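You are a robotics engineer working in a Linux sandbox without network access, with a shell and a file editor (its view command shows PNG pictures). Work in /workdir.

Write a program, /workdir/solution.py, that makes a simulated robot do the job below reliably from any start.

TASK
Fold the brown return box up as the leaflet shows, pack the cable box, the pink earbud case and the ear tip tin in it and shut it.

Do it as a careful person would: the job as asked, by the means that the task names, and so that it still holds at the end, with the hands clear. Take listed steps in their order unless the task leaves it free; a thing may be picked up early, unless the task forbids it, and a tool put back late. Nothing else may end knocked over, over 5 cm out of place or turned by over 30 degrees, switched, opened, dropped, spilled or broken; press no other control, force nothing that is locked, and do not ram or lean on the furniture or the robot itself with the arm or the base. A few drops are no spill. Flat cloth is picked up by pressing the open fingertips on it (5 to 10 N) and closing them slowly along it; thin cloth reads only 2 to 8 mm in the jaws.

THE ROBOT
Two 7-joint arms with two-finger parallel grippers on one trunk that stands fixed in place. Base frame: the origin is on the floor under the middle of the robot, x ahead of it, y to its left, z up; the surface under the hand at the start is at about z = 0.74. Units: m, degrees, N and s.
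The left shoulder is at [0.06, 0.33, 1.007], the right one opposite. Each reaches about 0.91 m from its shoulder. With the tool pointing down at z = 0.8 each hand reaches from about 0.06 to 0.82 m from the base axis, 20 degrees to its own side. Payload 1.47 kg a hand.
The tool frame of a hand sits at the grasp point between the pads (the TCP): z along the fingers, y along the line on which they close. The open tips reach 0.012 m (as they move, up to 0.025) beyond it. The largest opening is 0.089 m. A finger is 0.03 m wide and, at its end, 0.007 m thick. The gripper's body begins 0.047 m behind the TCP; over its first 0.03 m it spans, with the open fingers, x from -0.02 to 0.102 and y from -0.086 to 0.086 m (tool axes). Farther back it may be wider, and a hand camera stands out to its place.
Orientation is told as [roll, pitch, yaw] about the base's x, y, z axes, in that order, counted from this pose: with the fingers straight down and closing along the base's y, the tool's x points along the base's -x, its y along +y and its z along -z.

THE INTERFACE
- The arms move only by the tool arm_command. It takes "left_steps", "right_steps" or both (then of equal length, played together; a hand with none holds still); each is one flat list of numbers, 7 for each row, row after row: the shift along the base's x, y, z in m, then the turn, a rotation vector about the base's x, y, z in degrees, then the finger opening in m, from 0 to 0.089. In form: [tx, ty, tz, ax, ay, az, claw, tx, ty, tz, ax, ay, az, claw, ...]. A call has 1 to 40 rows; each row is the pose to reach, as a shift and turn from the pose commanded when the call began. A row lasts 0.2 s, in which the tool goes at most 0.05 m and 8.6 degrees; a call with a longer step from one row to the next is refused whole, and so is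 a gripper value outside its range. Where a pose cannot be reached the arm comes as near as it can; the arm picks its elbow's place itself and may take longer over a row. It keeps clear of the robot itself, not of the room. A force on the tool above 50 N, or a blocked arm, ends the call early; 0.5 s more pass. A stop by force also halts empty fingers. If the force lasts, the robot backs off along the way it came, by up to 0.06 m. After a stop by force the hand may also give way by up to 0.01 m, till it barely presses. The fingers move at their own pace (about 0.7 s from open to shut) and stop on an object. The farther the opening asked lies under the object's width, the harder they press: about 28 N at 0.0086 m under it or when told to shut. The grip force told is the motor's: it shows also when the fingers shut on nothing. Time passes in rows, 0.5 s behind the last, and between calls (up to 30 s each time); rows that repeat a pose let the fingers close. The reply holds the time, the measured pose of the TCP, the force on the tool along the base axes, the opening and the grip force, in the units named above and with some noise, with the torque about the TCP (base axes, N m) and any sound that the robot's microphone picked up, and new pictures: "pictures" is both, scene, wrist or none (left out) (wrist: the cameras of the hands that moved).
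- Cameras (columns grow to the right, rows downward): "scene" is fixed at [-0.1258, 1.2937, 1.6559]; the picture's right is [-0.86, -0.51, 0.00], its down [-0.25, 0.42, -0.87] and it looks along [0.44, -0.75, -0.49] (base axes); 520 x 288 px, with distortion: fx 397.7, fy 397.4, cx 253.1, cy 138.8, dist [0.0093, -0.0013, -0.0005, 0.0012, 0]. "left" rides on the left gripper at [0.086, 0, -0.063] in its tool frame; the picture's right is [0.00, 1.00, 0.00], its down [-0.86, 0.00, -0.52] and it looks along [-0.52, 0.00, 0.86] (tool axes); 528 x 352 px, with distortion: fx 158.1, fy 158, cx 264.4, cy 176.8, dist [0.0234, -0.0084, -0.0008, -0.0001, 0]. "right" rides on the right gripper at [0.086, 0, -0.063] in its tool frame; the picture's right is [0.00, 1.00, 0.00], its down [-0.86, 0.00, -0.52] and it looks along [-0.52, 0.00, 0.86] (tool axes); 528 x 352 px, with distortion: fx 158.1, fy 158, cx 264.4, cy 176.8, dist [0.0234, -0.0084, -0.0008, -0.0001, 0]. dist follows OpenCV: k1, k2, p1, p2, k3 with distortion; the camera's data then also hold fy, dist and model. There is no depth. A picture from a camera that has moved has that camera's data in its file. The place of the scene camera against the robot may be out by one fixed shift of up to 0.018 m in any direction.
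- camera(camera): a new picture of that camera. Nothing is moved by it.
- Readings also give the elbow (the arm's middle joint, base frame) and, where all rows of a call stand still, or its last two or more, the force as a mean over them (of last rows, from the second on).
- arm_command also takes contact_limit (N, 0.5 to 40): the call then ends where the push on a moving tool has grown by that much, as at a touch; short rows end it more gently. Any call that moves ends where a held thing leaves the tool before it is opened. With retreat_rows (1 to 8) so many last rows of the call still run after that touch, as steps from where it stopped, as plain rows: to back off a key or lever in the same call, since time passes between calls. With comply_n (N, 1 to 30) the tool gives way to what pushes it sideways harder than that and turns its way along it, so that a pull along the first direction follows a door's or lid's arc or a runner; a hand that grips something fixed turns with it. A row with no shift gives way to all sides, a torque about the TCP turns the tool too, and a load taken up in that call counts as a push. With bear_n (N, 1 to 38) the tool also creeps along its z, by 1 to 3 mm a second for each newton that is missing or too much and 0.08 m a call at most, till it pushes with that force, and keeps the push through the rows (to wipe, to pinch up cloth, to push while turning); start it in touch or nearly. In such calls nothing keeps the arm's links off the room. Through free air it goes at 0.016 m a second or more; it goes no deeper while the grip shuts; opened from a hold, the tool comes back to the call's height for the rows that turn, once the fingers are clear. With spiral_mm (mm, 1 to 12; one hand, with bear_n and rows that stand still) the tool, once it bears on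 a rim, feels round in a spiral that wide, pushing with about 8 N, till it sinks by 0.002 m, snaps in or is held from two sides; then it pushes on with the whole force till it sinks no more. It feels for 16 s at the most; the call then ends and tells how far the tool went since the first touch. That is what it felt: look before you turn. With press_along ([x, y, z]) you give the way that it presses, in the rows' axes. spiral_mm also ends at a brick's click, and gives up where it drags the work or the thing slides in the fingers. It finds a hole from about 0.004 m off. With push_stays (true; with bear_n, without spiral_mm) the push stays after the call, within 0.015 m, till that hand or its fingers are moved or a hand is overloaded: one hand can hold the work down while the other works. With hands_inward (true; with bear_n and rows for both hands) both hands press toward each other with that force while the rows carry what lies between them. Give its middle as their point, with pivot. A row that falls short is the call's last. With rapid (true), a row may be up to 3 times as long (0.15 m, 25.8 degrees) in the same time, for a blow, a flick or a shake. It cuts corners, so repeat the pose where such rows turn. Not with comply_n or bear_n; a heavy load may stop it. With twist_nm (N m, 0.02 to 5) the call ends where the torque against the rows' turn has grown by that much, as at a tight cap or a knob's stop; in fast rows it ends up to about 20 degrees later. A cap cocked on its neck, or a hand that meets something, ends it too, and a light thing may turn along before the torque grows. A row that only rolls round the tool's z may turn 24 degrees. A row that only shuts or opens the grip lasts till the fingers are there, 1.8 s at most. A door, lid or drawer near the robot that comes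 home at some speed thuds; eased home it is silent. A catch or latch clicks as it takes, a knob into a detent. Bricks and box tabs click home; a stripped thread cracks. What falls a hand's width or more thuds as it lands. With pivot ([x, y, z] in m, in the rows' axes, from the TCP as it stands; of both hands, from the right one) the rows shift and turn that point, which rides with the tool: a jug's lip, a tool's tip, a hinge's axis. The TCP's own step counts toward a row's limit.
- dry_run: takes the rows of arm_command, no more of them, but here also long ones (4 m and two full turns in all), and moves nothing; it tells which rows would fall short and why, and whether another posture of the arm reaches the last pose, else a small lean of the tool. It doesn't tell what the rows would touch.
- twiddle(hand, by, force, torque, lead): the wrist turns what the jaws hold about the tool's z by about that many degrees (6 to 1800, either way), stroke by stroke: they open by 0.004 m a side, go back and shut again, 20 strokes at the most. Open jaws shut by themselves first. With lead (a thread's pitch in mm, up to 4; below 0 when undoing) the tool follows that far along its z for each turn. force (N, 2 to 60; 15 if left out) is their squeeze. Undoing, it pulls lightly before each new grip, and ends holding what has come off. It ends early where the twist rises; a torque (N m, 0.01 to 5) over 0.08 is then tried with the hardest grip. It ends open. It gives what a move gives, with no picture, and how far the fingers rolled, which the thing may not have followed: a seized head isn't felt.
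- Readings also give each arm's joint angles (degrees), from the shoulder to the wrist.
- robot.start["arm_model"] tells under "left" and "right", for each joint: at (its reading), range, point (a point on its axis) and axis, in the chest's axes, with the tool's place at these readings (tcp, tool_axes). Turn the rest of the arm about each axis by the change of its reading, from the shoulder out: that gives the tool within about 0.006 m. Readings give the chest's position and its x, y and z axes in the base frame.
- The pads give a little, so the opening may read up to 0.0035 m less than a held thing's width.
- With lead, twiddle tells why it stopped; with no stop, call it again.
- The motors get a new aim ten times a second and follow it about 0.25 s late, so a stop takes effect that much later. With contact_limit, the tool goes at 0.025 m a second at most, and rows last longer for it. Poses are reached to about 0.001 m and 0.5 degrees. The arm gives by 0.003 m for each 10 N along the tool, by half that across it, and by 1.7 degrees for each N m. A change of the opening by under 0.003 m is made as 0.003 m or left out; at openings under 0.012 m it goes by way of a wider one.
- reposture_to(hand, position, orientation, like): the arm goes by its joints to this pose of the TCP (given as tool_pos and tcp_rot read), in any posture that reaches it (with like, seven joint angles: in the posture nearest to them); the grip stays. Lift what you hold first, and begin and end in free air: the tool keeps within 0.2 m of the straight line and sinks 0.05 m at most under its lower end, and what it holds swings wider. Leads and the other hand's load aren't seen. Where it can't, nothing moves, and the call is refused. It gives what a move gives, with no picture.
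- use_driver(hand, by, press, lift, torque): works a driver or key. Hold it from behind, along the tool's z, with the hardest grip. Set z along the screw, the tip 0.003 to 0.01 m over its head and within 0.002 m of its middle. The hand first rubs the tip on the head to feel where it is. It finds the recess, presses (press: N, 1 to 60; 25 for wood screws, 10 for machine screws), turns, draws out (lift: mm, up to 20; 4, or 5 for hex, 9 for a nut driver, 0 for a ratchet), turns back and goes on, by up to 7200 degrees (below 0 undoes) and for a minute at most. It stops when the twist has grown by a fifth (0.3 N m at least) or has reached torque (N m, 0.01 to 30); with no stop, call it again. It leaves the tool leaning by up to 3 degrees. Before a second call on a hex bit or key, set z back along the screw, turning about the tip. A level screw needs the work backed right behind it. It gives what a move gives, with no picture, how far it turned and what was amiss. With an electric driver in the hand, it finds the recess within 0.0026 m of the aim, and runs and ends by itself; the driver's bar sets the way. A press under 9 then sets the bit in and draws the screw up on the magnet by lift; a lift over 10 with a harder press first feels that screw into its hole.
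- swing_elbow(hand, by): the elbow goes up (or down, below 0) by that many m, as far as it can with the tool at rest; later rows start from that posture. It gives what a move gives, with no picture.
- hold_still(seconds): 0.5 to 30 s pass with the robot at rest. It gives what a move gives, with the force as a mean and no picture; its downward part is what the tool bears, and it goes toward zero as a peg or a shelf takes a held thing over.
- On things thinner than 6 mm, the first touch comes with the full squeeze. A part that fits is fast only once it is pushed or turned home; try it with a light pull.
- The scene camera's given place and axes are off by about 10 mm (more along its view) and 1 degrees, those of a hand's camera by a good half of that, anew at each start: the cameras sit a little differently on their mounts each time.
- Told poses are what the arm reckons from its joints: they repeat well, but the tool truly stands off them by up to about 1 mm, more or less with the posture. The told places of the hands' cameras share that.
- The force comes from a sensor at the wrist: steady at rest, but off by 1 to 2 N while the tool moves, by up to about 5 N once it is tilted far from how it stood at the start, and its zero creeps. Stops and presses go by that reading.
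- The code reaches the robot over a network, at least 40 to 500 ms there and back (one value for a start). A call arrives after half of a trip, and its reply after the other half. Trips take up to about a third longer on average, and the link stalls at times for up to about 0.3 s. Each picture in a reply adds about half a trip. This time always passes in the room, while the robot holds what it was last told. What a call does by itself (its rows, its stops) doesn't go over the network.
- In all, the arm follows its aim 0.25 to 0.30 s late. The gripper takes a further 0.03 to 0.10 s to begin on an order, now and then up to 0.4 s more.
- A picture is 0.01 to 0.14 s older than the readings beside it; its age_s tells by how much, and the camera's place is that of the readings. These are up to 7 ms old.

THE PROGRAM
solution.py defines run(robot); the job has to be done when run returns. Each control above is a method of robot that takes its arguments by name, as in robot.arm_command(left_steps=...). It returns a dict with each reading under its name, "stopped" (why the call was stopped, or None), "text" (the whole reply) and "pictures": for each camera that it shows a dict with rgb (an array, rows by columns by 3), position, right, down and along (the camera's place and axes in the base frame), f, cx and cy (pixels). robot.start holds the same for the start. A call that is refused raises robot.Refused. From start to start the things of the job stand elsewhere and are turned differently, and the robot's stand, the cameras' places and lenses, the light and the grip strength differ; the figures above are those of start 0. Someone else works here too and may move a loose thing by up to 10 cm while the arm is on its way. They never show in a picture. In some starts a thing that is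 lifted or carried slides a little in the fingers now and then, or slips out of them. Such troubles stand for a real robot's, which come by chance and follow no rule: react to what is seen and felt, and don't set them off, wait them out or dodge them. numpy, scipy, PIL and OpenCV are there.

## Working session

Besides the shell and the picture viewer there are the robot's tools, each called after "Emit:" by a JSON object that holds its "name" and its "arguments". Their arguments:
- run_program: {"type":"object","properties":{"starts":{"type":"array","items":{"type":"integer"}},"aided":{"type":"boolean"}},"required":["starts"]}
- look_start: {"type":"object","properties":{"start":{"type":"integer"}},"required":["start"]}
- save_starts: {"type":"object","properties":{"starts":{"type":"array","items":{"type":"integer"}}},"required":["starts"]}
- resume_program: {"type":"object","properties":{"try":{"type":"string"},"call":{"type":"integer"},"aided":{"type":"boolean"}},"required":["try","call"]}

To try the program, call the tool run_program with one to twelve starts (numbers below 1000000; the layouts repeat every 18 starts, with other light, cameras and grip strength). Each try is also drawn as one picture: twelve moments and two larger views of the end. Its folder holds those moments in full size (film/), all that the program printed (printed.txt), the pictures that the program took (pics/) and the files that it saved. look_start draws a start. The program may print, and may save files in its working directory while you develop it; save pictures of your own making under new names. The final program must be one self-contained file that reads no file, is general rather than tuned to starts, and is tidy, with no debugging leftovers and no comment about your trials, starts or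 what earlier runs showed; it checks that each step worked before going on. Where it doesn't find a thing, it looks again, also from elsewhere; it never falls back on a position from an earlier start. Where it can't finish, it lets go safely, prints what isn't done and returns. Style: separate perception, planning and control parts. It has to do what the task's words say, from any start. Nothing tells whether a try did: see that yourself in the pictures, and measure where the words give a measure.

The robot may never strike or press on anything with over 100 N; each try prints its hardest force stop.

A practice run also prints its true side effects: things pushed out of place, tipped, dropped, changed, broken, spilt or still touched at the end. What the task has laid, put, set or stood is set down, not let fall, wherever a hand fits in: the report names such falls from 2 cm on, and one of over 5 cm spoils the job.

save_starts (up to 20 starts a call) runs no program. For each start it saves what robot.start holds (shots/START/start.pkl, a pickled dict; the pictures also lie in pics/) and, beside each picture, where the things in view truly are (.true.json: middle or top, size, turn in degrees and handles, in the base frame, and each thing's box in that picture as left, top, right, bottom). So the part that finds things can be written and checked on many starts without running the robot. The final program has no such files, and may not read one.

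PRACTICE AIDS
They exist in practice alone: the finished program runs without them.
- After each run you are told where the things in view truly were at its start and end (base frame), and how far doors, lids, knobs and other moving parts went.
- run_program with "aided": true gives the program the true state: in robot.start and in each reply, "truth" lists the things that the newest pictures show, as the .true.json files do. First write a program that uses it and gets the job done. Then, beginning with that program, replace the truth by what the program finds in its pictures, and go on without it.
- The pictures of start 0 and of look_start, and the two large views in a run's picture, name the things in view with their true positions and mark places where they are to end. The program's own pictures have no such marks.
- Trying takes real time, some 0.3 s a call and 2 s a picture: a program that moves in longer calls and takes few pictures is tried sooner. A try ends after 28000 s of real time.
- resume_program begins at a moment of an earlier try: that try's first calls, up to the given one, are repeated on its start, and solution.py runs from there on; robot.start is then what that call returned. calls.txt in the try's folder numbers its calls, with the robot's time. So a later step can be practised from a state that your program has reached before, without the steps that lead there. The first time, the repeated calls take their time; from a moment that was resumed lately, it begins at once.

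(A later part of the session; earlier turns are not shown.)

```bash
cd /workdir && cat src/a_geometry.py src/d_control.py
```

```text
"""Fold the return box as the leaflet shows, pack three things in it and shut it.

Lengths are in mm and angles in degrees.  Places are in the base axes with z = 0 on the desk,
or in the box's own axes: u from the front wall to the lid, v to the left of that, z up.
The file has five parts: geometry, perception, planning, control and the job itself.
"""
import re
from dataclasses import dataclass, field, replace
from functools import partial

import cv2
import numpy as np
from scipy.optimize import least_squares
from scipy.spatial import cKDTree
from scipy.spatial.transform import Rotation


# ======================================================================================
# Geometry: poses, the hands, the box and the things to pack
# ======================================================================================

DESK = np.array([0.0, 0.0, 740.0])
X, Y, Z = np.eye(3)
FINGERS_DOWN = np.diag([-1.0, 1.0, -1.0])
HANDS = ("left", "right")
SIGN = {"left": 1, "right": -1}
OTHER = {"left": "right", "right": "left"}
WIDE = 89.0


class Trouble(Exception):
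    """A step did not work."""


def sin(angle):
    return np.sin(np.radians(angle))


def cos(angle):
    return np.cos(np.radians(angle))


def wrap(angle, middle=0.0, period=360.0):
    return (angle - middle + period / 2) % period - period / 2 + middle


def unit(vector):
    return np.asarray(vector, float) / np.linalg.norm(vector)


def spin(axis, angle):
    return Rotation.from_rotvec(unit(axis) * angle, degrees=True).as_matrix()


def angle_between(first, second):
    return np.degrees(Rotation.from_matrix(second @ first.T).magnitude())


def facing(yaw, lean=0.0, toward=X):
    """Tool axes at this yaw, with the top of the tool leaning toward a level direction."""
    return spin(np.cross(Z, toward), lean) @ spin(Z, yaw) @ FINGERS_DOWN


def finger_reach(opening):
    """How far the fingertips stand beyond the TCP."""
    return np.sqrt(55.0 ** 2 - (opening / 2 - 9.0) ** 2) - 30.04


@dataclass(frozen=True)
class Pose:
    """Place of the TCP, axes of the tool and opening of the fingers."""
    p: np.ndarray
    axes: np.ndarray
    opening: float

    def __add__(self, shift):
        return replace(self, p=self.p + shift)

    def __sub__(self, shift):
        return replace(self, p=self.p - shift)

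    def opened(self, opening):
        return replace(self, opening=opening)

    def turned(self, rotation, about):
        return Pose(about + rotation @ (self.p - about), rotation @ self.axes, self.opening)

    def toward(self, goal, share):
        turn = Rotation.from_matrix(goal.axes @ self.axes.T).as_rotvec() * share
        return Pose(self.p + (goal.p - self.p) * share,
                    Rotation.from_rotvec(turn).as_matrix() @ self.axes,
                    self.opening + (goal.opening - self.opening) * share)

    def yaw(self):
        """The turn about the upright that is left once the lean is taken out."""
        m = self.axes @ FINGERS_DOWN
        return np.degrees(np.arctan2(m[1, 0] - m[0, 1], m[0, 0] + m[1, 1]))


def tips_at(point, axes, opening=0.0, x=0.0, y=0.0):
    """The pose that puts the spot (x, y) of the plane of the fingertips at a point."""
    return Pose(np.asarray(point, float) - axes @ [x, y, finger_reach(opening)], axes, opening)


def pad_at(point, side, axes, opening):
    """The pose that puts the tip of the pad of the finger on that side at a point."""
    return tips_at(point, axes, opening, y=np.sign(axes[:, 1] @ side) * opening / 2)


def shoulder(hand):
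    return np.array([60.0, 330.0 * SIGN[hand], 1007.0]) - DESK


def wrist(pose):
    return pose.p - 246.0 * pose.axes[:, 2]


def hand_balls(pose, camera=True):
    """Balls (x, y, z, radius) that cover a hand."""
    half, tip = pose.opening / 2, finger_reach(pose.opening)
    elbow_y, elbow_z = (np.interp(pose.opening, [0, 44, WIDE], row) for row in ([41, 61, 76], [-44, -56, -75]))
    balls = [(4, 0, -165, 45), (0, 0, -210, 50), (-40, 0, -90, 26)]
    for side in (1, -1):
        balls += [(x, side * (half + 6), tip - back, 9) for x in (-7, 7) for back in (7, 20, 33)]
        balls += [(0, side * (half + 10), tip - 46, 14), (0, side * (half + 22), tip - 64, 15),
                  (0, side * elbow_y, elbow_z, 15), (0, side * 27, -72, 30), (0, side * 22, -118, 36)]
    if camera:
        balls += [(90, 0, -82, 27), (55, 0, -100, 20)]
    balls = np.array(balls, float)
    return np.c_[pose.p + balls[:, :3] @ pose.axes.T, balls[:, 3]]


CARD = 3.0


def _mirrored(half):
    return half + [(u, -v) for u, v in reversed(half)]


def _panels():
    """name: (parent, point on the hinge, way from the hinge to the free edge, flat outline)"""
    panels = {
        "floor": (None, (0, 0), X, _mirrored([(-61.5, 91.5), (61.6, 91.5)])),
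        "front wall": ("floor", (-61.5, 0), -X, _mirrored([(-61.5, 93), (-111.5, 93)])),
        "wall top": ("front wall", (-111.5, 0), -X, _mirrored([(-111.5, 89), (-118.4, 89)])),
        "inner wall": ("wall top", (-118.4, 0), -X, _mirrored([(-118.4, 88.7), (-164.8, 86)])),
        "back wall": ("floor", (61.6, 0), X, _mirrored([(61.6, 91.5), (111.6, 91.5)])),
        "lid": ("back wall", (111.6, 0), X, _mirrored([(111.6, 86.9), (224.6, 86.9)])),
        "flap": ("lid", (224.6, 0), X, _mirrored([(224.6, 82.5), (267.8, 71.3)])),
    }
    wing = [(119.3, 86.9), (120.9, 94.8), (127, 103.8), (135.9, 112), (148.7, 120.5),
            (166, 129.3), (203.3, 129.3), (219.8, 86.9)]
    ear = [(58.3, 94.7), (116.6, 94.7), (116.6, 129.7), (96.8, 139.7), (58.3, 139.7)]
    side = [(-58.3, 91.5), (58.3, 91.5), (58.3, 141.8), (-58.3, 141.8)]
    tab = [(-164.8, 35), (-167.7, 37), (-167.7, 66), (-164.8, 68)]
    for name, s in SIGN.items():
        panels[f"{name} tab"] = ("inner wall", (-164.8, 0), -X, [(u, s * v) for u, v in tab])
        panels[f"{name} wing"] = ("lid", (187, s * 86.9), s * Y, [(u, s * v) for u, v in wing])
        panels[f"{name} side"] = ("floor", (0, s * 91.5), s * Y, [(u, s * v) for u, v in side])
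        for end, e in (("front", -1), ("back", 1)):
            panels[f"{name} {end} ear"] = (f"{name} side", (e * 58.3, 0), e * X,
                                           [(e * u, s * v) for u, v in ear])
    return panels


PANELS = _panels()
BACK_HINGE = np.array([61.6, 0.0, CARD / 2])


@dataclass(frozen=True)
class Box:
    """Where the box lies and how far its panels are folded.

    The fold named "tipped" is the angle by which the tray is tipped back while the lid lies still."""
    x: float
    y: float
    yaw: float
    folds: dict = field(default_factory=dict)

    @property
    def origin(self):
        return np.array([self.x, self.y, 0.0])

    @property
    def axes(self):
        c, s = cos(self.yaw), sin(self.yaw)
        return np.array([[c, -s, 0], [s, c, 0], [0, 0, 1.0]])

    def point(self, local):
        return self.origin + np.asarray(local, float) @ self.axes.T

    def local(self, point):
        return (np.asarray(point, float) - self.origin) @ self.axes

    def pose(self, local):
        return Pose(self.point(local.p), self.axes @ local.axes, local.opening)

    def fold(self, name):
        return self.folds.get(name, 0.0)

    def folded(self, folds):
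        return replace(self, folds={**self.folds, **folds})

    def moved(self, dx, dy, turn=0.0):
        return replace(self, x=self.x + dx, y=self.y + dy, yaw=self.yaw + turn)

    def offset(self, other):
        """How far apart the two are, at the worse end of the blank."""
        ends = [[-165, 0, 0], [225, 0, 0]]
        return np.linalg.norm(self.point(ends) - other.point(ends), axis=1).max()

    def faces(self):
        """name: the corners of that panel's two faces, shaped (2, corners, 3)"""
        rotation = spin(Y, self.fold("tipped"))
        frames = {None: (self.axes @ rotation, self.point(BACK_HINGE - rotation @ BACK_HINGE))}
        faces = {}
        for name, (parent, hinge, way, outline) in PANELS.items():
            axes, origin = frames[parent]
            angle = self.fold(name) + (self.fold("tipped") if name == "back wall" else 0)
            if angle:
                rotation = spin(np.cross(way, Z), angle)
                pivot = np.array([*hinge, CARD / 2])
                axes, origin = axes @ rotation, origin + axes @ (pivot - rotation @ pivot)
            frames[name] = axes, origin
            corners = np.array([[(u, v, z) for u, v in outline] for z in (0.0, CARD)])
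            faces[name] = origin + corners @ axes.T
        return faces


@dataclass(frozen=True)
class Thing:
    """A thing to pack: its size, how round its corners are and where it lies."""
    name: str
    length: float
    width: float
    height: float
    corner: float
    x: float = 0.0
    y: float = 0.0
    yaw: float = 0.0

    @property
    def foot(self):
        return np.array([self.x, self.y, 0.0])

    @property
    def round(self):
        return self.length == self.width

    def at(self, x, y, yaw):
        return replace(self, x=x, y=y, yaw=yaw)

    def hull(self):
        """Points on the surface, enough to give the outline from any side."""
        around = np.arange(7.5, 360, 15)
        ring = np.c_[cos(around), sin(around), 0 * around]
        core = np.sign(ring) * [self.length / 2 - self.corner, self.width / 2 - self.corner, 0]
        bevel = 1.0 if self.round else self.height / 4
        levels = [(0, bevel), (bevel, 0), (self.height - bevel, 0), (self.height, bevel)]
        points = np.vstack([core + ring * max(self.corner - inset, 0) + z * Z for z, inset in levels])
        return self.foot + points @ spin(Z, self.yaw).T


CABLE_BOX = Thing("cable box", 56, 40, 18, 0)
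EARBUD_CASE = Thing("earbud case", 58, 44, 23, 15)
TIN = Thing("ear tip tin", 39, 39, 17, 19.5)
THINGS = (EARBUD_CASE, TIN, CABLE_BOX)


# ======================================================================================
# Control: poses in, calls to the robot out
# ======================================================================================

class Arms:
    """Moves the hands along lists of poses, and tells what they feel and see."""

    def __init__(self, robot):
        self.robot, self.reply = robot, robot.start
        self.aim = {hand: self.pose(hand) for hand in HANDS}
        self.adrift = set()
        self.mounts = {hand: np.zeros(6) for hand in HANDS}
        self.clicks = 0

    def pose(self, hand):
        turn = Rotation.from_euler("xyz", self.reply[f"{hand}_tcp_rot"], degrees=True).as_matrix()
        return Pose(np.array(self.reply[f"{hand}_tool_pos"]) * 1000 - DESK, turn @ FINGERS_DOWN,
                    self.reply[f"{hand}_opening"] * 1000)

    def force(self, hand):
        return np.array(self.reply[f"{hand}_force"])

    def grips(self, hand, width, tolerance):
        return abs(self.pose(hand).opening - width) < tolerance and self.reply[f"{hand}_grasp_force"] > 4

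    def view(self, hand, picture):
        other, elbow = self.pose(OTHER[hand]), np.array(self.reply[f"{OTHER[hand]}_elbow"]) * 1000 - DESK
        forearm = np.c_[np.linspace(wrist(other), elbow, 7), np.full(7, 65)]
        balls = np.vstack([hand_balls(self.pose(hand), camera=False), hand_balls(other), forearm])
        return View(picture, hand, balls, self.mounts)

    def look(self, hand):
        return self.view(hand, self.robot.camera(camera=hand)["pictures"][hand])

    def move(self, paths, pace=40.0, turn=8.0, rest=1, carrying=False, **options):
        """Play paths for one or both hands.  Gives False if a touch that was asked for ended them."""
        rows = cut_into_rows({hand: [self.aim[hand], *path] for hand, path in paths.items()}, pace, turn)
        rows += rows[-1:] * rest
        while rows:
            count = next((k for k, row in enumerate(rows) if k == 40 or any(
                angle_between(self.aim[hand].axes, pose.axes) > 170 for hand, pose in row.items())), len(rows))
            stopped = self._send(rows[:count], options)
            if not stopped:
                rows = rows[count:]
            elif "held thing left" in stopped and not carrying:
                row = re.search(r"stopped in row (\d+)", self.reply["text"])
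                rows = rows[max(int(row.group(1)) - 1, 1) if row else count:]
            elif "as much as was asked" in stopped:
                return False
            else:
                raise Trouble(stopped)
        return True

    def _send(self, rows, options):
        steps = {}
        for hand in rows[0]:
            aim = self.aim[hand]
            steps[f"{hand}_steps"] = [float(number) for row in rows for number in (
                *(row[hand].p - aim.p) / 1000,
                *Rotation.from_matrix(row[hand].axes @ aim.axes.T).as_rotvec(degrees=True),
                np.clip(row[hand].opening, 0, WIDE) / 1000)]
        self._call(self.robot.arm_command, **steps, **options)
        text, stopped = self.reply["text"], self.reply["stopped"]
        self.clicks += sum(line.count("click") for line in re.findall(r"heard:.*", text))
        for hand, goal in rows[-1].items():
            self.aim[hand] = goal
            short = f"{hand} hand out of reach" in text
            if stopped or short or "bear_n" in options:
                self._take_over(hand)
                self.adrift.add(hand)
            if short and not stopped and np.linalg.norm(self.pose(hand).p - goal.p) > 12:
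                stopped = f"the {hand} hand cannot reach there"
        return stopped

    def _call(self, control, **arguments):
        try:
            self.reply = control(**arguments)
        except self.robot.Refused as refusal:
            raise Trouble(f"refused: {refusal}") from None

    def _take_over(self, hand):
        self.aim[hand] = self.pose(hand).opened(self.aim[hand].opening)

    def travel(self, hand, goal, height=165.0):
        """Through free air to a pose in free air."""
        start = self.aim[hand]
        if np.linalg.norm(goal.p - start.p) < 25 and angle_between(start.axes, goal.axes) < 10:
            height = 0
        self.move({hand: transit(hand, start, goal, height)}, rest=2 if hand in self.adrift else 1)
        if hand in self.adrift:
            self.adrift.remove(hand)
            self._take_over(hand)
            self.move({hand: [goal]})

    def twisted(self, hand):
        """Whether the upper arm or the forearm has rolled so far that a joint may soon be at its end."""
        angles = self.reply[f"{hand}_joint angles"]
        return abs(angles[0]) > 110 or abs(angles[2]) > 72 or abs(angles[4]) > 105

    def unwind(self, hand, pose):
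        """Go to a pose with the elbow up and the last joint in the middle of its range."""
        angles = Rotation.from_matrix(pose.axes @ FINGERS_DOWN).as_euler("xyz", degrees=True)
        self._call(self.robot.reposture_to, hand=hand, position=((pose.p + DESK) / 1000).tolist(),
                   orientation=angles.tolist(), like=posture(hand, pose))
        self.wait(0.5)
        self._take_over(hand)
        self.adrift.discard(hand)

    def wait(self, seconds):
        self._call(self.robot.hold_still, seconds=seconds)

    def press(self, hand, pose, force=32.0):
        """Bear down at a pose and keep bearing, slanted so that the arm's give does not drag."""
        way, distance = outward(hand, pose.p)
        down = -unit(way * np.interp(distance, [300, 600], [0.6, 0.42]) + Z)
        if not self.move({hand: [pose - 2 * down]}, pace=5, contact_limit=8.0):
            raise Trouble("the hand met something on its way down")
        self.move({hand: [self.aim[hand]]}, rest=7, bear_n=float(-down[2] * force), push_stays=True,
                  press_along=down.tolist())
        if self.force(hand)[2] < force / 2 or self.pose(hand).p[2] > pose.p[2] + 2:
            raise Trouble("the hand does not bear on the card")

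    def feel_desk(self, hand, pose):
        """How far above a pose the fingertips meet something."""
        self.move({hand: [pose + 15 * Z, pose + 4 * Z]}, pace=25)
        self.move({hand: [pose - 4 * Z]}, pace=0.6, contact_limit=1.5, rest=0)
        return self.pose(hand).p[2] - pose.p[2]

    def make_up(self, hand, share):
        """Aim on by a share of what the arm has given under its load."""
        aim = self.aim[hand]
        self.move({hand: [aim + share * (aim.p - self.pose(hand).p)]}, pace=3)

    def squeeze(self, hand, opening):
        self.move({hand: [self.aim[hand].opened(opening)]}, rest=2)

    def let_go(self, hand):
        """If the jaws hold something, lower it until it is borne, and open them."""
        pose = self.pose(hand)
        if pose.opening > 1.5 and self.reply[f"{hand}_grasp_force"] > 4:
            self.move({hand: [self.aim[hand] - max(pose.p[2] - 28, 1) * Z]}, pace=4, contact_limit=3.0)
            self.squeeze(hand, pose.opening + 14)

    def set_down(self, hand, pose, depth=8.0):
        """Lower what the hand holds until it stands; gives how far above the pose that was."""
        self.move({hand: [pose + 12 * Z]}, pace=15, rest=0, carrying=True, contact_limit=5.0) and self.move(
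            {hand: [pose - depth * Z]}, pace=2, rest=0, carrying=True, contact_limit=3.0)
        return self.pose(hand).p[2] - pose.p[2]
```

```bash
cd /workdir && cat src/b_perception.py
```

```text
# ======================================================================================
# Perception: pictures of the hand cameras in, places of the box and the things out
# ======================================================================================

class Grid:
    """Square cells over a level rectangle; rows run along x and columns along y."""

    def __init__(self, low, high, cell):
        self.low, self.cell = np.array(low, float), cell
        xs, ys = (np.arange(a, b, cell) for a, b in zip(low, high))
        self.points = np.stack([*np.meshgrid(xs, ys, indexing="ij"), np.zeros((len(xs), len(ys)))], -1)
        self.shape = self.points.shape[:2]

    def index(self, points):
        return (np.asarray(points)[..., :2] - self.low) / self.cell

    def read(self, values, points):
        cells = np.clip(np.round(self.index(points)).astype(int), 0, np.array(self.shape) - 1)
        return values[cells[..., 0], cells[..., 1]]

    def cover(self, outlines):
        return fill(self.shape, [self.index(points)[:, ::-1] for points in outlines])

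    def distance(self, mask):
        return cv2.distanceTransform((~mask).astype(np.uint8), cv2.DIST_L2, 5) * self.cell


DESK_GRID = Grid((60, -800), (1000, 640), 4.0)


def fill(shape, outlines):
    """Mask of the convex hulls of some sets of (column, row) points."""
    mask = np.zeros(shape, np.uint8)
    for points in outlines:
        hull = cv2.convexHull(np.round(np.clip(points, -4000, 4000) * 16).astype(np.int32))
        cv2.fillConvexPoly(mask, hull, 1, shift=4)
    return mask > 0


def grow(mask, radius):
    """The mask widened by so many cells, or narrowed for a radius below zero."""
    if radius < 0:
        return ~grow(~mask, -radius)
    return cv2.distanceTransform((~mask).astype(np.uint8), cv2.DIST_L2, 5) <= radius


def sample(image, pixels, mode=cv2.INTER_LINEAR):
    pixels = np.asarray(pixels, np.float32)
    return cv2.remap(image, pixels[..., 0], pixels[..., 1], mode)


class View:
    """One picture, freed of distortion and scaled in colour so that the dark mat reads 1."""

    def __init__(self, picture, hand, robot_balls, mounts):
        self.hand, self.balls, self.mounts = hand, robot_balls, mounts
        self.focal = np.array([picture["f"], picture.get("fy", picture["f"])])
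        self.middle = np.array([picture["cx"], picture["cy"]])
        self.told_origin = np.array(picture["position"]) * 1000 - DESK
        told_axes = np.array([picture[axis] for axis in ("right", "down", "along")]).T
        self.told_axes = Rotation.from_matrix(told_axes).as_matrix()
        lens = np.array([[self.focal[0], 0, self.middle[0]], [0, self.focal[1], self.middle[1]], [0, 0, 1]])
        dist = np.array(picture.get("dist", np.zeros(5)), float)
        rgb = np.asarray(picture["rgb"], np.float32)
        self.shape = rgb.shape[:2]
        self.inside = cv2.undistort(np.ones(self.shape, np.float32), lens, dist) > 0.99
        self.inside[:2] = self.inside[-2:] = self.inside[:, :2] = self.inside[:, -2:] = False
        self.pixels = np.stack(np.meshgrid(np.arange(self.shape[1]), np.arange(self.shape[0])), -1)
        self.mask_robot()
        rgb = cv2.undistort(rgb, lens, dist) + 1
        self.image = rgb / self._mat_colour(rgb)
        self._classify()

    def _mat_colour(self, rgb):
        spot = self.on_level(self.pixels, 0)
        soft = cv2.blur(rgb, (5, 5))
        grey = (np.ptp(np.log(soft), axis=-1) < 0.35) & (soft[..., 1] > 20) & (soft[..., 1] < 130)
        near = (abs(spot[..., 0] - 550) < 220) & (abs(spot[..., 1]) < 450)
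        chosen = grey & near & self.clear
        return np.median(soft[chosen if chosen.sum() > 500 else self.inside], axis=0)

    def _classify(self):
        soft = cv2.GaussianBlur(self.image, (0, 0), 0.9)
        red, green, blue = np.moveaxis(np.log(soft), -1, 0)
        warm, yellow = red - green, green - blue
        self.light = soft.mean(-1)
        self.grey = np.maximum(abs(warm), abs(yellow)) < 0.16
        self.mat = self.grey & (self.light > 0.6) & (self.light < 1.6)
        self.card = (yellow > 0.2) & (yellow < 1.0) & (warm > 0.1) & (warm > 0.34 * yellow) & (warm < 0.55)
        slope = np.hypot(*np.gradient(np.log(self.light)))
        self.edges = (np.minimum(cv2.dilate(slope, np.ones((3, 3))) / 0.06, 1) - 0.4) * ~grow(self.mat, 3)
        lemon = yellow > np.interp(self.light, [0.5, 1.6, 2.4, 3.2], [0.9, 0.48, 0.38, 0.17])
        rosy = warm > np.interp(self.light, [0.5, 0.7, 1.2, 2.5], [0.35, 0.22, 0.18, 0.11])
        self.colours = {TIN.name: lemon & (warm > 0) & (warm < 0.24 * yellow + 0.03),
                        EARBUD_CASE.name: rosy & (yellow < 0.3 * warm + 0.02) & (yellow > -0.3 * warm - 0.08)}

    def mask_robot(self):
        """Mark the pixels in which no hand or arm can stand in the way."""
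        origin, _ = self.placement()
        rays = self.rays(self.pixels[::2, ::2])
        rays /= np.linalg.norm(rays, axis=-1, keepdims=True)
        margin = 3.0 if self.mounts[self.hand].any() else 8.0
        offsets = self.balls[:, :3] - origin
        reach = np.sqrt(np.maximum((offsets ** 2).sum(1) - (self.balls[:, 3] + margin) ** 2, 0))
        hidden = (rays @ offsets.T > reach).any(-1).astype(np.uint8)
        self.clear = self.inside & (cv2.resize(hidden, self.shape[::-1], interpolation=cv2.INTER_NEAREST) == 0)

    def placement(self, mount=None):
        """The camera's true place and axes, given how it sits on its mount."""
        mount = self.mounts[self.hand] if mount is None else mount
        turn = Rotation.from_rotvec(mount[3:], degrees=True).as_matrix()
        return self.told_origin + self.told_axes @ mount[:3], self.told_axes @ turn

    def project(self, points, mount=None):
        origin, axes = self.placement(mount)
        local = (points - origin) @ axes
        return local[..., :2] / np.maximum(local[..., 2:], 1.0) * self.focal + self.middle

    def rays(self, pixels):
        flat = (pixels - self.middle) / self.focal
        return np.concatenate([flat, np.ones_like(flat[..., :1])], -1) @ self.placement()[1].T

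    def on_level(self, pixels, height):
        origin, rays = self.placement()[0], self.rays(pixels)
        return origin + rays * (height - origin[2]) / np.minimum(rays[..., 2:], -1e-3)

    def shadow(self, points):
        """Where the camera sees these points against the desk."""
        origin = self.placement()[0]
        return origin + (points - origin) * origin[2] / np.maximum(origin[2] - points[..., 2:], 1.0)

    def from_above(self, layer, grid, height=0.0):
        return sample(np.asarray(layer, np.float32), self.project(grid.points + height * Z))

    def weight(self, grid, height=0.0):
        """How well each cell is seen: 1 straight under the camera, 0 where it is hidden."""
        offset = grid.points + height * Z - self.placement()[0]
        steepness = offset[..., 2] ** 2 / (offset ** 2).sum(-1)
        return steepness * (self.from_above(self.clear, grid, height) > 0.99)

    def silhouette(self, box):
        return fill(self.shape, [self.project(f.reshape(-1, 3)) for f in box.faces().values()])

    def stray_card(self, box):
        """The share of card in a band just outside the box's outline."""
        body = self.silhouette(box)
        return self.card[grow(body, 14) & ~grow(body, 3) & self.clear].mean()

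    def edge_along(self, corners):
        """Along a polygon: the pixels that lie on an edge within the card, less those that do not."""
        line = np.zeros(self.shape, np.uint8)
        cv2.polylines(line, [np.clip(corners, -4000, 4000).round().astype(np.int32)], True, 1)
        return self.edges[(line > 0) & self.clear].sum()


class Outline:
    """Points on the rim of a modelled box, each matched to an edge in one picture."""

    def __init__(self, view, box, span):
        self.view = view
        faces = box.faces()
        corners = np.vstack([face.reshape(-1, 3) for face in faces.values()])
        self.first, self.second, self.share, self.normals = self._rim(faces)
        start = view.project(self.points(corners))
        steps = np.arange(-span - 3, span + 3.01, 0.5)
        line = start[:, None] + steps[:, None] * self.normals[:, None]
        body = view.silhouette(box).astype(np.uint8)
        usable = (sample(view.clear.astype(np.uint8), line, cv2.INTER_NEAREST) > 0).all(1)
        usable &= ~(sample(body, line[:, steps >= 1.5], cv2.INTER_NEAREST) > 0)[:, :8].any(1)
        self.expected = int(usable.sum())

        colour = sample(view.image, line)
        card = sample(view.card.astype(np.float32), line)
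        change = np.linalg.norm(colour[:, 4:-8] - colour[:, 8:-4], axis=-1)
        drop = change * (card[:, :-12] > 0.5) * (card[:, 12:] < 0.5)
        best = drop.argmax(1)
        rows = np.arange(len(best))
        near = np.clip(best[:, None] + np.arange(-2, 3), 0, drop.shape[1] - 1)
        mass = change[rows[:, None], near] + 1e-6
        found = (steps[6:-6][near] * mass).sum(1) / mass.sum(1)
        keep = usable & (drop[rows, best] > 0.2)
        self.targets = (start + found[:, None] * self.normals)[keep]
        self.first, self.second, self.share, self.normals = (
            part[keep] for part in (self.first, self.second, self.share, self.normals))

    def _rim(self, faces):
        """Along each edge of each panel, the face that sticks out farther in the picture."""
        parts, base = [], 0
        for face in faces.values():
            count = face.shape[1]
            pixels = self.view.project(face)
            for a in range(count):
                b = (a + 1) % count
                along = (pixels[:, b] - pixels[:, a]).mean(0)
                number = int(min(np.linalg.norm(along) / 3, np.linalg.norm(face[0, b] - face[0, a]) / 4))
                if number < 2:
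                    continue
                normal = unit([along[1], -along[0]])
                outward = (pixels[:, [a, b]].mean(1) - pixels.mean((0, 1))) @ normal
                sign = np.sign(outward.sum())
                start = base + count * int(np.argmax(outward * sign))
                parts += [(start + a, start + b, (k + 1) / (number + 1), *(normal * sign)) for k in range(number)]
            base += 2 * count
        parts = np.array(parts or [(0, 0, 0, 1, 0)])
        return parts[:, 0].astype(int), parts[:, 1].astype(int), parts[:, 2:3], parts[:, 3:]

    def points(self, corners):
        return corners[self.first] * (1 - self.share) + corners[self.second] * self.share

    def errors(self, corners, mount=None):
        return ((self.view.project(self.points(corners), mount) - self.targets) * self.normals).sum(1)


def fit_box(views, box, loose=(), calibrate=False, spans=(8, 4, 2.5)):
    """Fit the box's place and the folds named in `loose` to the edges in some pictures.

    With `calibrate` the cameras' mounts are fitted along with it.
    Gives the box and the share of its rim that was found where it belongs."""
    mounts = views[0].mounts
    hands = sorted({view.hand for view in views}) if calibrate else []
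    spread = np.array([100, 100, 30] + [8] * len(loose) + [6, 6, 6, 0.7, 0.7, 0.7] * len(hands))

    def unpack(values):
        trial = Box(*values[:3], {**box.folds, **dict(zip(loose, values[3:]))})
        return trial, dict(zip(hands, values[3 + len(loose):].reshape(-1, 6)))

    def errors(values, outlines):
        trial, trial_mounts = unpack(values)
        corners = np.vstack([face.reshape(-1, 3) for face in trial.faces().values()])
        return np.concatenate([o.errors(corners, trial_mounts.get(o.view.hand)) for o in outlines])

    known = [box.x, box.y, box.yaw] + [box.fold(name) for name in loose]
    prior = np.r_[known, np.zeros(6 * len(hands))]
    values = np.concatenate([known] + [mounts[hand] for hand in hands])
    for span in spans:
        outlines = [Outline(view, unpack(values)[0], span) for view in views]
        values = least_squares(lambda v: np.r_[errors(v, outlines), 1.5 * (v - prior) / spread], values,
                               loss="cauchy", f_scale=span / 4, x_scale=spread, max_nfev=15).x
        mounts.update(unpack(values)[1])
    expected = max(sum(outline.expected for outline in outlines), 60)
    return unpack(values)[0], (abs(errors(values, outlines)) < 1.3).sum() / expected


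def search_box(views, box, turns):
    """The place on the desk, at one of some turns, where the box's shape best covers card."""
    evidence = sum(view.weight(DESK_GRID) * (2 * view.from_above(view.card, DESK_GRID) - 1) for view in views)
    evidence = cv2.copyMakeBorder(evidence.astype(np.float32), 90, 90, 90, 90, cv2.BORDER_CONSTANT)
    patch = Grid((-360, -360), (361, 361), DESK_GRID.cell)
    best_score, best = -np.inf, box
    for turn in turns:
        trial = box.moved(0, 0, turn)
        shape = patch.cover([views[-1].shadow(f.reshape(-1, 3)) - trial.origin for f in trial.faces().values()])
        template = 1.4 * shape - 0.4 * grow(shape, 6)
        scores = cv2.matchTemplate(evidence, template.astype(np.float32), cv2.TM_CCORR)
        if scores.max() > best_score:
            x, y, _ = DESK_GRID.points[np.unravel_index(scores.argmax(), scores.shape)]
            best_score, best = scores.max(), replace(trial, x=x, y=y)
    return best


def likeliest(view, box, choices):
    """The box with that one of some sets of folds whose shape and edges fit the picture best."""
    def cost(trial):
        faces = trial.faces()
        rims = [view.project(faces[name].mean(0)) for name in choices[0] if name in faces]
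        change = max(abs(trial.fold(name) - box.fold(name)) for name in choices[0])
        return ((view.silhouette(trial) != view.card) & view.clear).sum() - 4 * sum(map(view.edge_along, rims)) + change / 3

    return min((box.folded(folds) for folds in choices), key=cost)


def locate_box(view, box, doubts):
    """Follow the box from its last known state.  Each doubt lists folds that may be the case."""
    loose = sorted({name for choices in doubts for name in choices[0]})

    def settle(trial):
        for spans in ((9, 5), (4, 2.5)):
            for choices in doubts:
                trial = likeliest(view, trial, choices)
            trial, quality = fit_box([view], trial, loose, spans=spans)
        return trial, quality

    near = settle(box)
    if near[1] > 0.7:
        return near
    far = settle(search_box([view], box, np.arange(-60, 61, 5)))
    return far if far[1] > near[1] + 0.1 else near


def _blobs(mask):
    count, labels = cv2.connectedComponents(mask.astype(np.uint8))
    sizes = np.bincount(labels.ravel())
    return [labels == k for k in range(1, count) if sizes[k] >= 25]


def _sight_coloured(view, thing):
    """Fit the thing's outline to each patch of its colour; gives (misfit, thing) pairs."""
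    around = np.arange(0, 360, 10)
    ways = np.array([cos(around), sin(around)])
    sightings = []
    for blob in _blobs(grow(grow(view.colours[thing.name], 2), -2) & view.clear):
        pixels = view.pixels[blob]
        spots = view.on_level(pixels, thing.height / 2)
        if not 0.7 < np.ptp(spots[:, :2] @ ways, axis=0).max() / thing.length < 1.7:
            continue
        whole = ~view.clear[tuple(np.clip(pixels[(pixels @ ways).argmax(0)] + np.round(2 * ways.T).astype(int),
                                          0, np.array(view.shape[::-1]) - 1).T[::-1])]
        if whole.sum() > 8:
            continue
        seen = (pixels @ ways).max(0)

        def errors(values):
            outline = (view.project(thing.at(*values[:3]).hull()) @ ways).max(0)
            return np.r_[(outline + values[3] - seen)[~whole], 0.5 * values[3]]

        fit = min((least_squares(errors, [*spots[:, :2].mean(0), yaw, 0.0], loss="soft_l1", diff_step=1e-3)
                   for yaw in (20.0, 80.0, 140.0)), key=lambda result: result.cost)
        scale = np.linalg.norm(spots.mean(0) - view.placement()[0]) / view.focal[0]
        solid = blob.sum() / max(fill(view.shape, [pixels]).sum(), 1)
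        misfit = (np.sqrt(np.mean(fit.fun ** 2)) + 0.3 * abs(fit.x[3])) * scale
        if misfit < 3.5 and solid > 0.55:
            sightings.append((misfit, thing.at(*fit.x[:3])))
    return sightings


def _sight_lettered(view, thing):
    """The cable box is as dark as the mat; it is told by the block of white print on its top.

    A white label or a reflection of the same size is brighter, or lies on another ground."""
    x, y, height = view.placement()[0]
    reach = min(1.5 * height, 480)
    grid = Grid((x - reach, y - reach), (x + reach, y + reach), 1.5)
    light = view.from_above(view.light, grid, thing.height)
    grey = view.from_above(view.grey, grid, thing.height) > 0.5
    clear = view.weight(grid, thing.height) > 0
    ground = cv2.morphologyEx(light, cv2.MORPH_OPEN, cv2.getStructuringElement(cv2.MORPH_ELLIPSE, (17, 17)))
    excess = np.where(grey & clear & (ground < 1.7), light - ground, 0)
    count, labels, stats, _ = cv2.connectedComponentsWithStats(grow(grow(excess > 0.4, 3), -3).astype(np.uint8))
    sightings = []
    for k in np.flatnonzero((stats[:, 4] > 150) & (stats[:, 4] < 700)):
        cells = labels == k
        spots = grid.points[cells][:, :2]
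        ink = np.maximum(excess[cells], 0)
        middle = np.average(spots, axis=0, weights=ink)
        variances, axes = np.linalg.eigh(np.cov(spots.T, aweights=ink))
        across, along = np.sqrt(12 * variances)
        found = thing.at(*middle, np.degrees(np.arctan2(axes[1, 1], axes[0, 1])))
        ring = grow(cells, 4) & ~grow(cells, 2)
        dark = (grey & clear & (light < 1.6))[ring].mean()
        glare = max(np.percentile(light[cells], 80) - 2.45, 0) + max(abs(np.median(ground[cells]) - 1.05) - 0.22, 0)
        misfit = abs(along - 42.5) / 4 + abs(across - 15.4) / 1.5 + 4 * (1 - dark) + 10 * glare
        if misfit < 3.5:
            sightings.append((misfit, found))
    return sightings


def find_thing(views, thing, possible=lambda foot: True):
    """The best supported sighting of a thing in some pictures, or None."""
    sight = _sight_lettered if thing.name == CABLE_BOX.name else _sight_coloured
    sightings = []
    for view in views:
        for misfit, found in sight(view, thing):
            distance = np.linalg.norm(found.foot - view.placement()[0])
            if distance < 650 and possible(found.foot):
                sightings.append((found, 300 / distance / (1 + misfit)))

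    def support(sighting):
        found, worth = sighting
        return worth + sum(w for other, w in sightings if np.linalg.norm(other.foot - found.foot) < 15)

    return max(sightings, key=support)[0] if sightings else None


class DeskMap:
    """Which cells of the desk are bare, and which hold something that must be left alone."""

    def __init__(self, views, box, things):
        grid = DESK_GRID
        xs = grid.points[..., 0]
        outlines = [f.reshape(-1, 3) for f in box.faces().values()] + [t.hull() for t in things]
        seen, mat, white = np.full((3, *grid.shape), 1e-6)
        for view in views:
            ours = grow(grid.cover([view.shadow(points) for points in outlines]), 5)
            weight = view.weight(grid) ** 2 * ~ours
            seen += weight
            mat += weight * view.from_above(view.mat, grid)
            white += weight * view.from_above(view.grey & (view.light >= 1.6), grid)
        visible = seen > 0.01
        covered = ~visible & grow(grid.cover(outlines), 10)
        mat, white = visible & (mat > 0.6 * seen), visible & (white > 0.6 * seen)
        self.front = self._front_edge(mat | white | covered, visible, box)
        band = (xs > self.front + 20) & (xs < self.front + 320)
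        light_table = white & ((white & band).sum(0) > (mat & band).sum(0)) & (xs < self.front + 440)
        clutter = cv2.blur((~(mat | covered | light_table)).astype(np.float32), (3, 3)) > 0.3
        self.to_clutter = grid.distance(clutter & (xs > self.front + 16))
        seam = grow(grow(grow(mat, -2), 6) & grow(light_table, -2), 1)
        self.to_unsafe = grid.distance(clutter | seam | (xs <= self.front))

    @staticmethod
    def _front_edge(level, seen, box):
        """The x at which the share of desk-like cells rises most, coming from the robot."""
        xs, ys = DESK_GRID.points[:, 0, 0], DESK_GRID.points[0, :, 1]
        rise = np.zeros(len(xs))
        columns = abs(ys - box.y) < 480
        for row in range(4, len(xs) - 4):
            both = seen[row - 3] & seen[row + 3] & columns
            rise[row] = level[row + 3, both].sum() - level[row - 3, both].sum()
        rise = np.convolve(rise * (xs < box.x - 30), np.ones(5), "same")
        return xs[rise.argmax()]

    def room(self, points):
        """How far some points lie from the nearest thing on the desk that is not ours."""
        return DESK_GRID.read(self.to_clutter, points)
```

```bash
cd /workdir && cat src/z_debug.py; echo ------; cat dev/hook_tip.py; echo ------; cat dev/hook_faults.py; echo -----; cat dev/ed.py
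```

```text
# ---------------- debugging wrapper (not part of the final program) ----------------
import builtins, inspect, pickle, os, time, traceback
def print(*a):
    with open('out.txt','a') as f: builtins.print(*a,file=f)
SHORT={'left side':'LS','right side':'RS','left front ear':'LF','right front ear':'RF','left back ear':'LB','right back ear':'RB','front wall':'FW','wall top':'WT','inner wall':'IW','back wall':'BW','lid':'LID','left wing':'LW','right wing':'RW','flap':'FL','tipped':'TIP'}
TN={'left wing':'left lid wing','right wing':'right lid wing','flap':'lid flap'}
TT={'earbud case':'pink earbud case','ear tip tin':'ear tip tin','cable box':'cable box'}
def fm(x): return '('+','.join(str(int(round(a))) for a in x)+')'
class Spy:
    def __init__(s,robot,n0=0): s.r=robot; s.n=n0; s.truth={}; s.seen={}; s.Refused=robot.Refused; s.start=robot.start; s.note(robot.start); s.pics=False; s.t=0
    def note(s,r):
        T=r.get('truth')
        if T: s.truth.update({t['name']:t for t in (T['things'] if isinstance(T,dict) else T)})
        s.t=r.get('time_s',getattr(s,'t',0))
    def __getattr__(s,k):
        def f(**kw):
            if k=='arm_command' and s.pics: kw['pictures']='wrist'
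            r=getattr(s.r,k)(**kw); s.n+=1; s.note(r); return r
        return f
    def angles(s):
        now={v:s.truth['brown return box '+TN.get(k,k)]['now'] for k,v in SHORT.items() if 'brown return box '+TN.get(k,k) in s.truth}
        new={v:a for v,a in now.items() if abs(a-s.seen.get(v,0))>1.4}; s.seen.update(new)
        return ' '.join(f'{v}={a:.0f}' for v,a in new.items())
    def err(s,box):
        b=s.truth.get('brown return box')
        if not b: return ''
        f=box.faces()['floor'].mean((0,1)); e=(f-(np.array(b['centre'])*1000-DESK))@box.axes
        return f" err{fm([e[0],e[1],wrap(box.yaw-b['yaw']-90)])}"
def run(robot):
    import glob
    st=None; FIRST=0
    if robot.start['time_s']>1:
        def dist(f):
            s=pickle.load(open(f,'rb')); return round(sum(np.linalg.norm(s['aim'][h][0]-(np.array(robot.start[h+'_tool_pos'])*1000-DESK)) for h in HANDS)/3+abs(s.get('t',robot.start['time_s']+1)-robot.start['time_s'])),-os.path.getmtime(f)
        f=min(glob.glob('/workdir/runs/*/state_[0-9][0-9].pkl'),key=dist); st=pickle.load(open(f,'rb')); FIRST=int(f[-6:-4]); print('resumed',f[14:],dist(f)[0])
    spy=Spy(robot,st['call'] if st else 0); job=Job(spy); J={'step':''}
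    if st:
        job.box=Box(*st['box']); job.site=Box(*st['site']); job.free=st['free']; job.holding=st['holding']
        job.desk=DeskMap.__new__(DeskMap); job.desk.__dict__.update(st['desk']); job.things={k:Thing(*v) for k,v in st['things'].items()}
        job.arms.mounts.update(st['mounts']); job.arms.aim={h:Pose(*v) for h,v in st['aim'].items()}; job.arms.adrift=st['adrift']; job.packed=st.get('packed',set()); job.crosswise=FIRST>3
    def state():
        t=lambda o:tuple(getattr(o,k) for k in o.__dataclass_fields__)
        return dict(box=t(job.box),site=t(job.site),free=job.free,holding=job.holding,desk=job.desk.__dict__,things={k:t(v) for k,v in job.things.items()},mounts=job.arms.mounts,aim={h:t(v) for h,v in job.arms.aim.items()},adrift=job.arms.adrift,packed=job.packed,call=spy.n,t=spy.t)
    L0=Job.__init__.__code__.co_firstlineno-41
    def who():
        for f in inspect.stack(0)[2:]:
            if f.function not in ('go','go_both','move','_send','send','squeeze','fly','go_home','<genexpr>'): return f'{f.function}:{f.lineno-L0}' if f.lineno>L0 else f.function
    send0=Arms._send
    def send(self,rows,options):
        w=who()
        if any(k in w for k in FINE) and len(rows)>3 and 'bear_n' not in options:
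            for k in range(0,len(rows),3):
                stopped=send1(self,rows[k:k+3],options,w,True)
                if stopped: break
            return stopped
        return send1(self,rows,options,w)
    def send1(self,rows,options,w,fine=False):
        spy.pics=any(k in J['step'] for k in PICS) and not w.startswith('travel')
        stopped=send0(self,rows,options); o=''; B=job.box.axes if job.box else np.eye(3)
        for h,g in rows[-1].items():
            p=self.pose(h); e=(p.p-g.p)@B; F=self.force(h)@B; x=''
            if fine: x+=f' at{fm(job.box.local(p.p+p.axes[:,2]*finger_reach(p.opening)))}'
            if abs(e).max()>1.9: x+=f' e{fm(e)}'
            if abs(F).max()>3.4: x+=f' F{fm(F)}'
            if abs(p.opening-g.opening)>1.9: x+=f' w{p.opening:.1f}'
            j=self.reply[h+'_joint angles']
            if max(abs(j[2]),abs(j[4]))>100 or abs(j[0])>130 or abs(j[6])>165: x+=f' J{fm(j)}'
            if x: o+=' '+h[0].upper()+x
        ex=[l[:150] for l in self.reply['text'].split('\n') if re.search('heard|out of reach|stopped in',l) and 'as much as was asked' not in l]
        a=spy.angles() if spy.pics else ''
        if not ex and not a and (w.startswith('set_down') or w.startswith('feel_desk') or w.startswith('carry_box') and 'F(' not in o and 'e(' not in o): return stopped
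        if o or ex or a or stopped: print(f'  #{spy.n} {w}{o}', a, *ex, 'touch' if stopped and not ex else '')
        return stopped
    Arms._send=send
    look0=Arms.view; views=[]
    def view(self,hand,picture):
        v=look0(self,hand,picture); pickle.dump(dict(pic={**picture,'rgb':np.asarray(picture['rgb'])},hand=hand,balls=v.balls,mounts=self.mounts,box=job.box and (job.box.x,job.box.y,job.box.yaw,job.box.folds),truth=spy.truth,step=J['step']),open(f'view_{spy.n:03d}_{hand}.pkl','wb')); return v
    Arms.view=view
    loc0=locate_box
    def loc(view,box,doubts,**k):
        b,q=loc0(view,box,doubts,**k); L=sorted({n for c in doubts for n in c[0]})
        print(f'  #{spy.n} see {view.hand[0].upper()} q{q:.2f} mv{box.offset(b):.1f}{spy.err(b)}',' '.join(f'{SHORT[n].lower()}={b.fold(n):.0f}' for n in L),'|',spy.angles()); return b,q
    globals()['locate_box']=loc
    find0=find_thing
    def find(views,thing,*a):
        f=find0(views,thing,*a); t=spy.truth.get(TT[thing.name]); w=[x.function for x in inspect.stack(0)[1:4] if x.function not in('sight','<dictcomp>','<listcomp>')][0]
        if w!='note_things' or (f and np.linalg.norm(f.foot-thing.foot)>12):
            print(f'  #{spy.n} {w} {thing.name}',f and fm([f.x,f.y,f.yaw]),('err'+fm([f.x-t['centre'][0]*1000,f.y-t['centre'][1]*1000,wrap(f.yaw-t['yaw'],0,180)*(not f.round)])) if f and t else '')
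        return f
    globals()['find_thing']=find
    for nm in ('feel_desk','set_down'):
        def mk(f0,nm=nm):
            def f(self,*a,**k): r=f0(self,*a,**k); print(f'  #{spy.n} {nm} {r:.1f}'); return r
            return f
        setattr(Arms,nm,mk(getattr(Arms,nm)))
    uw0=Arms.unwind
    def uw(self,h,p):
        j=self.reply[h+'_joint angles']; t=spy.t; uw0(self,h,p)
        if job.box: print(f'  #{spy.n} unwind {h} {fm(j)} -> {fm(self.reply[h+"_joint angles"])} {spy.t-t:.0f}s')
    Arms.unwind=uw
    sc0=View.stray_card
    def sc(self,b): r=sc0(self,b); print(f'  stray {r:.3f}'); return r
    View.stray_card=sc
    steps=job.steps(); c0=time.process_time()
    if 'HOOK' in globals(): HOOK(job,spy,J,robot)
    try:
        for i,(name,step) in enumerate(steps):
            if i<FIRST: continue
            if i>LAST: break
            J['step']=name; print(f'[{i}] {name} call {spy.n} t={spy.t:.0f} cpu={time.process_time()-c0:.0f}', job.box and fm([job.box.x,job.box.y,job.box.yaw]),*[fm(job.arms.reply[h+'_joint angles'][0:5:2]) for h in HANDS])
            if job.box: pickle.dump(state(),open(f'state_{i:02d}.pkl','wb'))
            if not job.attempt(name,step,TRIES): print('FAILED',name); break
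        else: job.withdraw(); print(f'DONE t={spy.t:.0f}'); spy.camera(camera='scene'); print(spy.angles())
        if job.box: pickle.dump(state(),open(f'state_end.pkl','wb'))
    except Exception: print(traceback.format_exc())
------

def HOOK(job,spy,J,robot):
    send0=Arms._send; gb0=Job.go_both; S={'n':0}
    def show(s,tag):
        T=spy.truth; A={k:T['brown return box '+TN.get(k,k)]['now'] for k in ('back wall','lid','flap','front wall','wall top','inner wall')}
        w=T['brown return box wall top']; B=Box(0,0,job.box.yaw,A); c=B.faces()['wall top'].mean((0,1)); o=np.array(w['centre'])*1000-DESK-c; B=B.moved(o[0],o[1])
        F=B.faces(); tip=B.local(F['flap'][0,1]); iw=B.local(F['inner wall'][0,0]); L=s.pose('left'); l=B.local(L.p+L.axes@[-15,0,finger_reach(0)])
        print(tag,f"BW{A['back wall']:.0f} gape{180-A['back wall']-A['lid']:.1f} FL{A['flap']:.0f} tip({tip[0]:.1f},{tip[2]:.1f}) wall({iw[0]:.1f},{iw[2]:.1f}) finger({l[0]:.1f},{l[2]:.1f}) du{job.box.local(B.origin)[0]:.1f} FL{fm(s.force('left')@B.axes)} FR{fm(s.force('right')@B.axes)} w{s.pose('right').opening:.1f}")
    def send(s,rows,o):
        if S['n'] in WATCH and len(rows[0])==2:
            k0=max(len(rows)-4,0) if S['n']==WATCH[0] else 0
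            if k0: send0(s,rows[:k0],o)
            for k in range(k0,len(rows),STEP):
                send0(s,rows[k:k+STEP],o); show(s,f"{S['n']}.{k}")
            return None
        return send0(s,rows,o)
    def gb(s,*a,**k): S['n']+=1; return gb0(s,*a,**k)
    Arms._send=send; Job.go_both=gb
WATCH=[7,8]; STEP=1
------

LAYOUTS=[(583,54),(571,39),(428,-32),(371,-61),(539,-290),(447,-126),(467,-20),(424,17),(431,-7),(499,-136),(487,7),(384,-99),(469,-68),(435,-39),(361,-12),(457,22),(573,-145),(382,-115)]
def HOOK(job,spy,J,robot):
    c=np.array(spy.truth['brown return box']['centre'][:2])*1000 if robot.start['time_s']<1 else None
    K=int(np.argmin(np.linalg.norm(np.array(LAYOUTS)-c,axis=1))) if c is not None else -1
    todo=list(PLAN.get(K,[])); print('faults',K,todo); send0=Arms._send
    def drop(s,h,rows,k,o,turn=0):
        if k: send0(s,rows[:k],o)
        a=s.aim[h]
        if turn: s.move({h:[a.turned(spin(Z,turn),a.p)]}); a=s.aim[h]
        send0(s,[{h:a}]*2+[{h:a.opened(min(s.pose(h).opening+22,89))}]*4,{}); send0(s,[{h:a+(28 if a.opening<5 else 12)*Z}]*1,{}) if 0 else None
        if a.opening>5: send0(s,[{h:a}]*3,{})
        print('FAULT drop at',fm(job.box.local(a.p))); return 'stopped: the held thing left the tool'
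    def send(s,rows,o):
        fs=[f.function for f in inspect.stack(0)[1:8]]; h=next(iter(rows[0]))
        for f in todo:
            kind,step,arg=f
            if step not in J['step']: continue
            k=None; turn=0
            if kind=='pack' and 'put' in fs and 'set_down' not in fs and 'park' not in fs and rows[0][h].opening<50 and s.reply[h+'_grasp_force']>4 and len(rows)>4:
                L=np.array([job.box.local(r[h].p) for r in rows]); d=np.maximum(-58-L[:,0],abs(L[:,1])-90); hit=np.flatnonzero(d<arg[0]); turn=arg[1]
                if len(hit):
                    k=hit[0]
                    if k:
                        t=(d[k-1]-arg[0])/(d[k-1]-d[k]); rows=rows[:k]+[{h:rows[k-1][h].toward(rows[k][h],t)}]
                    k+=1
            if kind=='park' and 'put' in fs and 'set_down' not in fs and len(rows)>4 and s.reply[h+'_grasp_force']>4: k=max(int(len(rows)*arg),3)
            if kind=='blank' and 'carry_box' in fs and len(rows)>=20 and s.reply[h+'_grasp_force']>4: k=int(len(rows)*arg)
            if kind=='tray' and 'swing_tray' in fs: k=int(len(rows)*arg)
            if k is not None: todo.remove(f); return drop(s,h,rows,k,o,turn)
            if kind=='abort' and arg[0] in fs:
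                arg[1]-=1
                if arg[1]==0: todo.remove(f); send0(s,rows[:len(rows)//2+1],o); print('FAULT abort'); return 'injected stop'
        return send0(s,rows,o)
    Arms._send=send
    at0=job.attempt
    def attempt(name,step,tries):
        for f in list(todo):
            if f[0]=='shove' and f[1] in name:
                todo.remove(f); old=job.box; job.carry_box(old.moved(*f[2])); job.go_home('right'); print('FAULT shoved',fm([job.box.x,job.box.y,job.box.yaw])); job.box=old
        return at0(name,step,tries)
    job.attempt=attempt
PLAN={
0:[('blank','crosswise',.5),('pack','cable',(-35,0))],
1:[('shove','front ears',(50,-40,10)),('pack','cable',(0,0))],
2:[('park','right side',.5),('pack','earbud',(0,0))],
3:[('shove','crease the back',(40,-50,-12)),('pack','tin',(0,0))],
4:[('tray','crease the back',.6),('pack','tin',(-50,0))],
6:[('shove','raise the front',(60,20,0)),('pack','earbud',(32,0))],
7:[('tray','raise the back',.5),('pack','cable',(34,45))],
10:[('abort','inner wall',['lock_inner_wall',5]),('pack','earbud',(-30,40))],
11:[('abort','shut',['go_both',5]),('pack','cable',(-12,30))],
12:[('abort','shut',['go_both',3]),('park','right side',.35)],
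14:[('abort','shut',['go_both',8]),('abort','left wing',['fold_panel',9])],
15:[('abort','front wall',['raise_front_wall',22]),('abort','shut',['go_both',10]),('pack','tin',(25,0))],
}
-----
def sub(p,pairs):
    p='/workdir/src/'+p+'.py'; s=open(p).read()
    for a,b in pairs:
        if isinstance(a,tuple): a=s[s.index(a[0]):s.index(a[1],s.index(a[0]))]
        assert s.count(a)==1,(p,a,s.count(a)); s=s.replace(a,b)
    open(p,'w').write(s)
```

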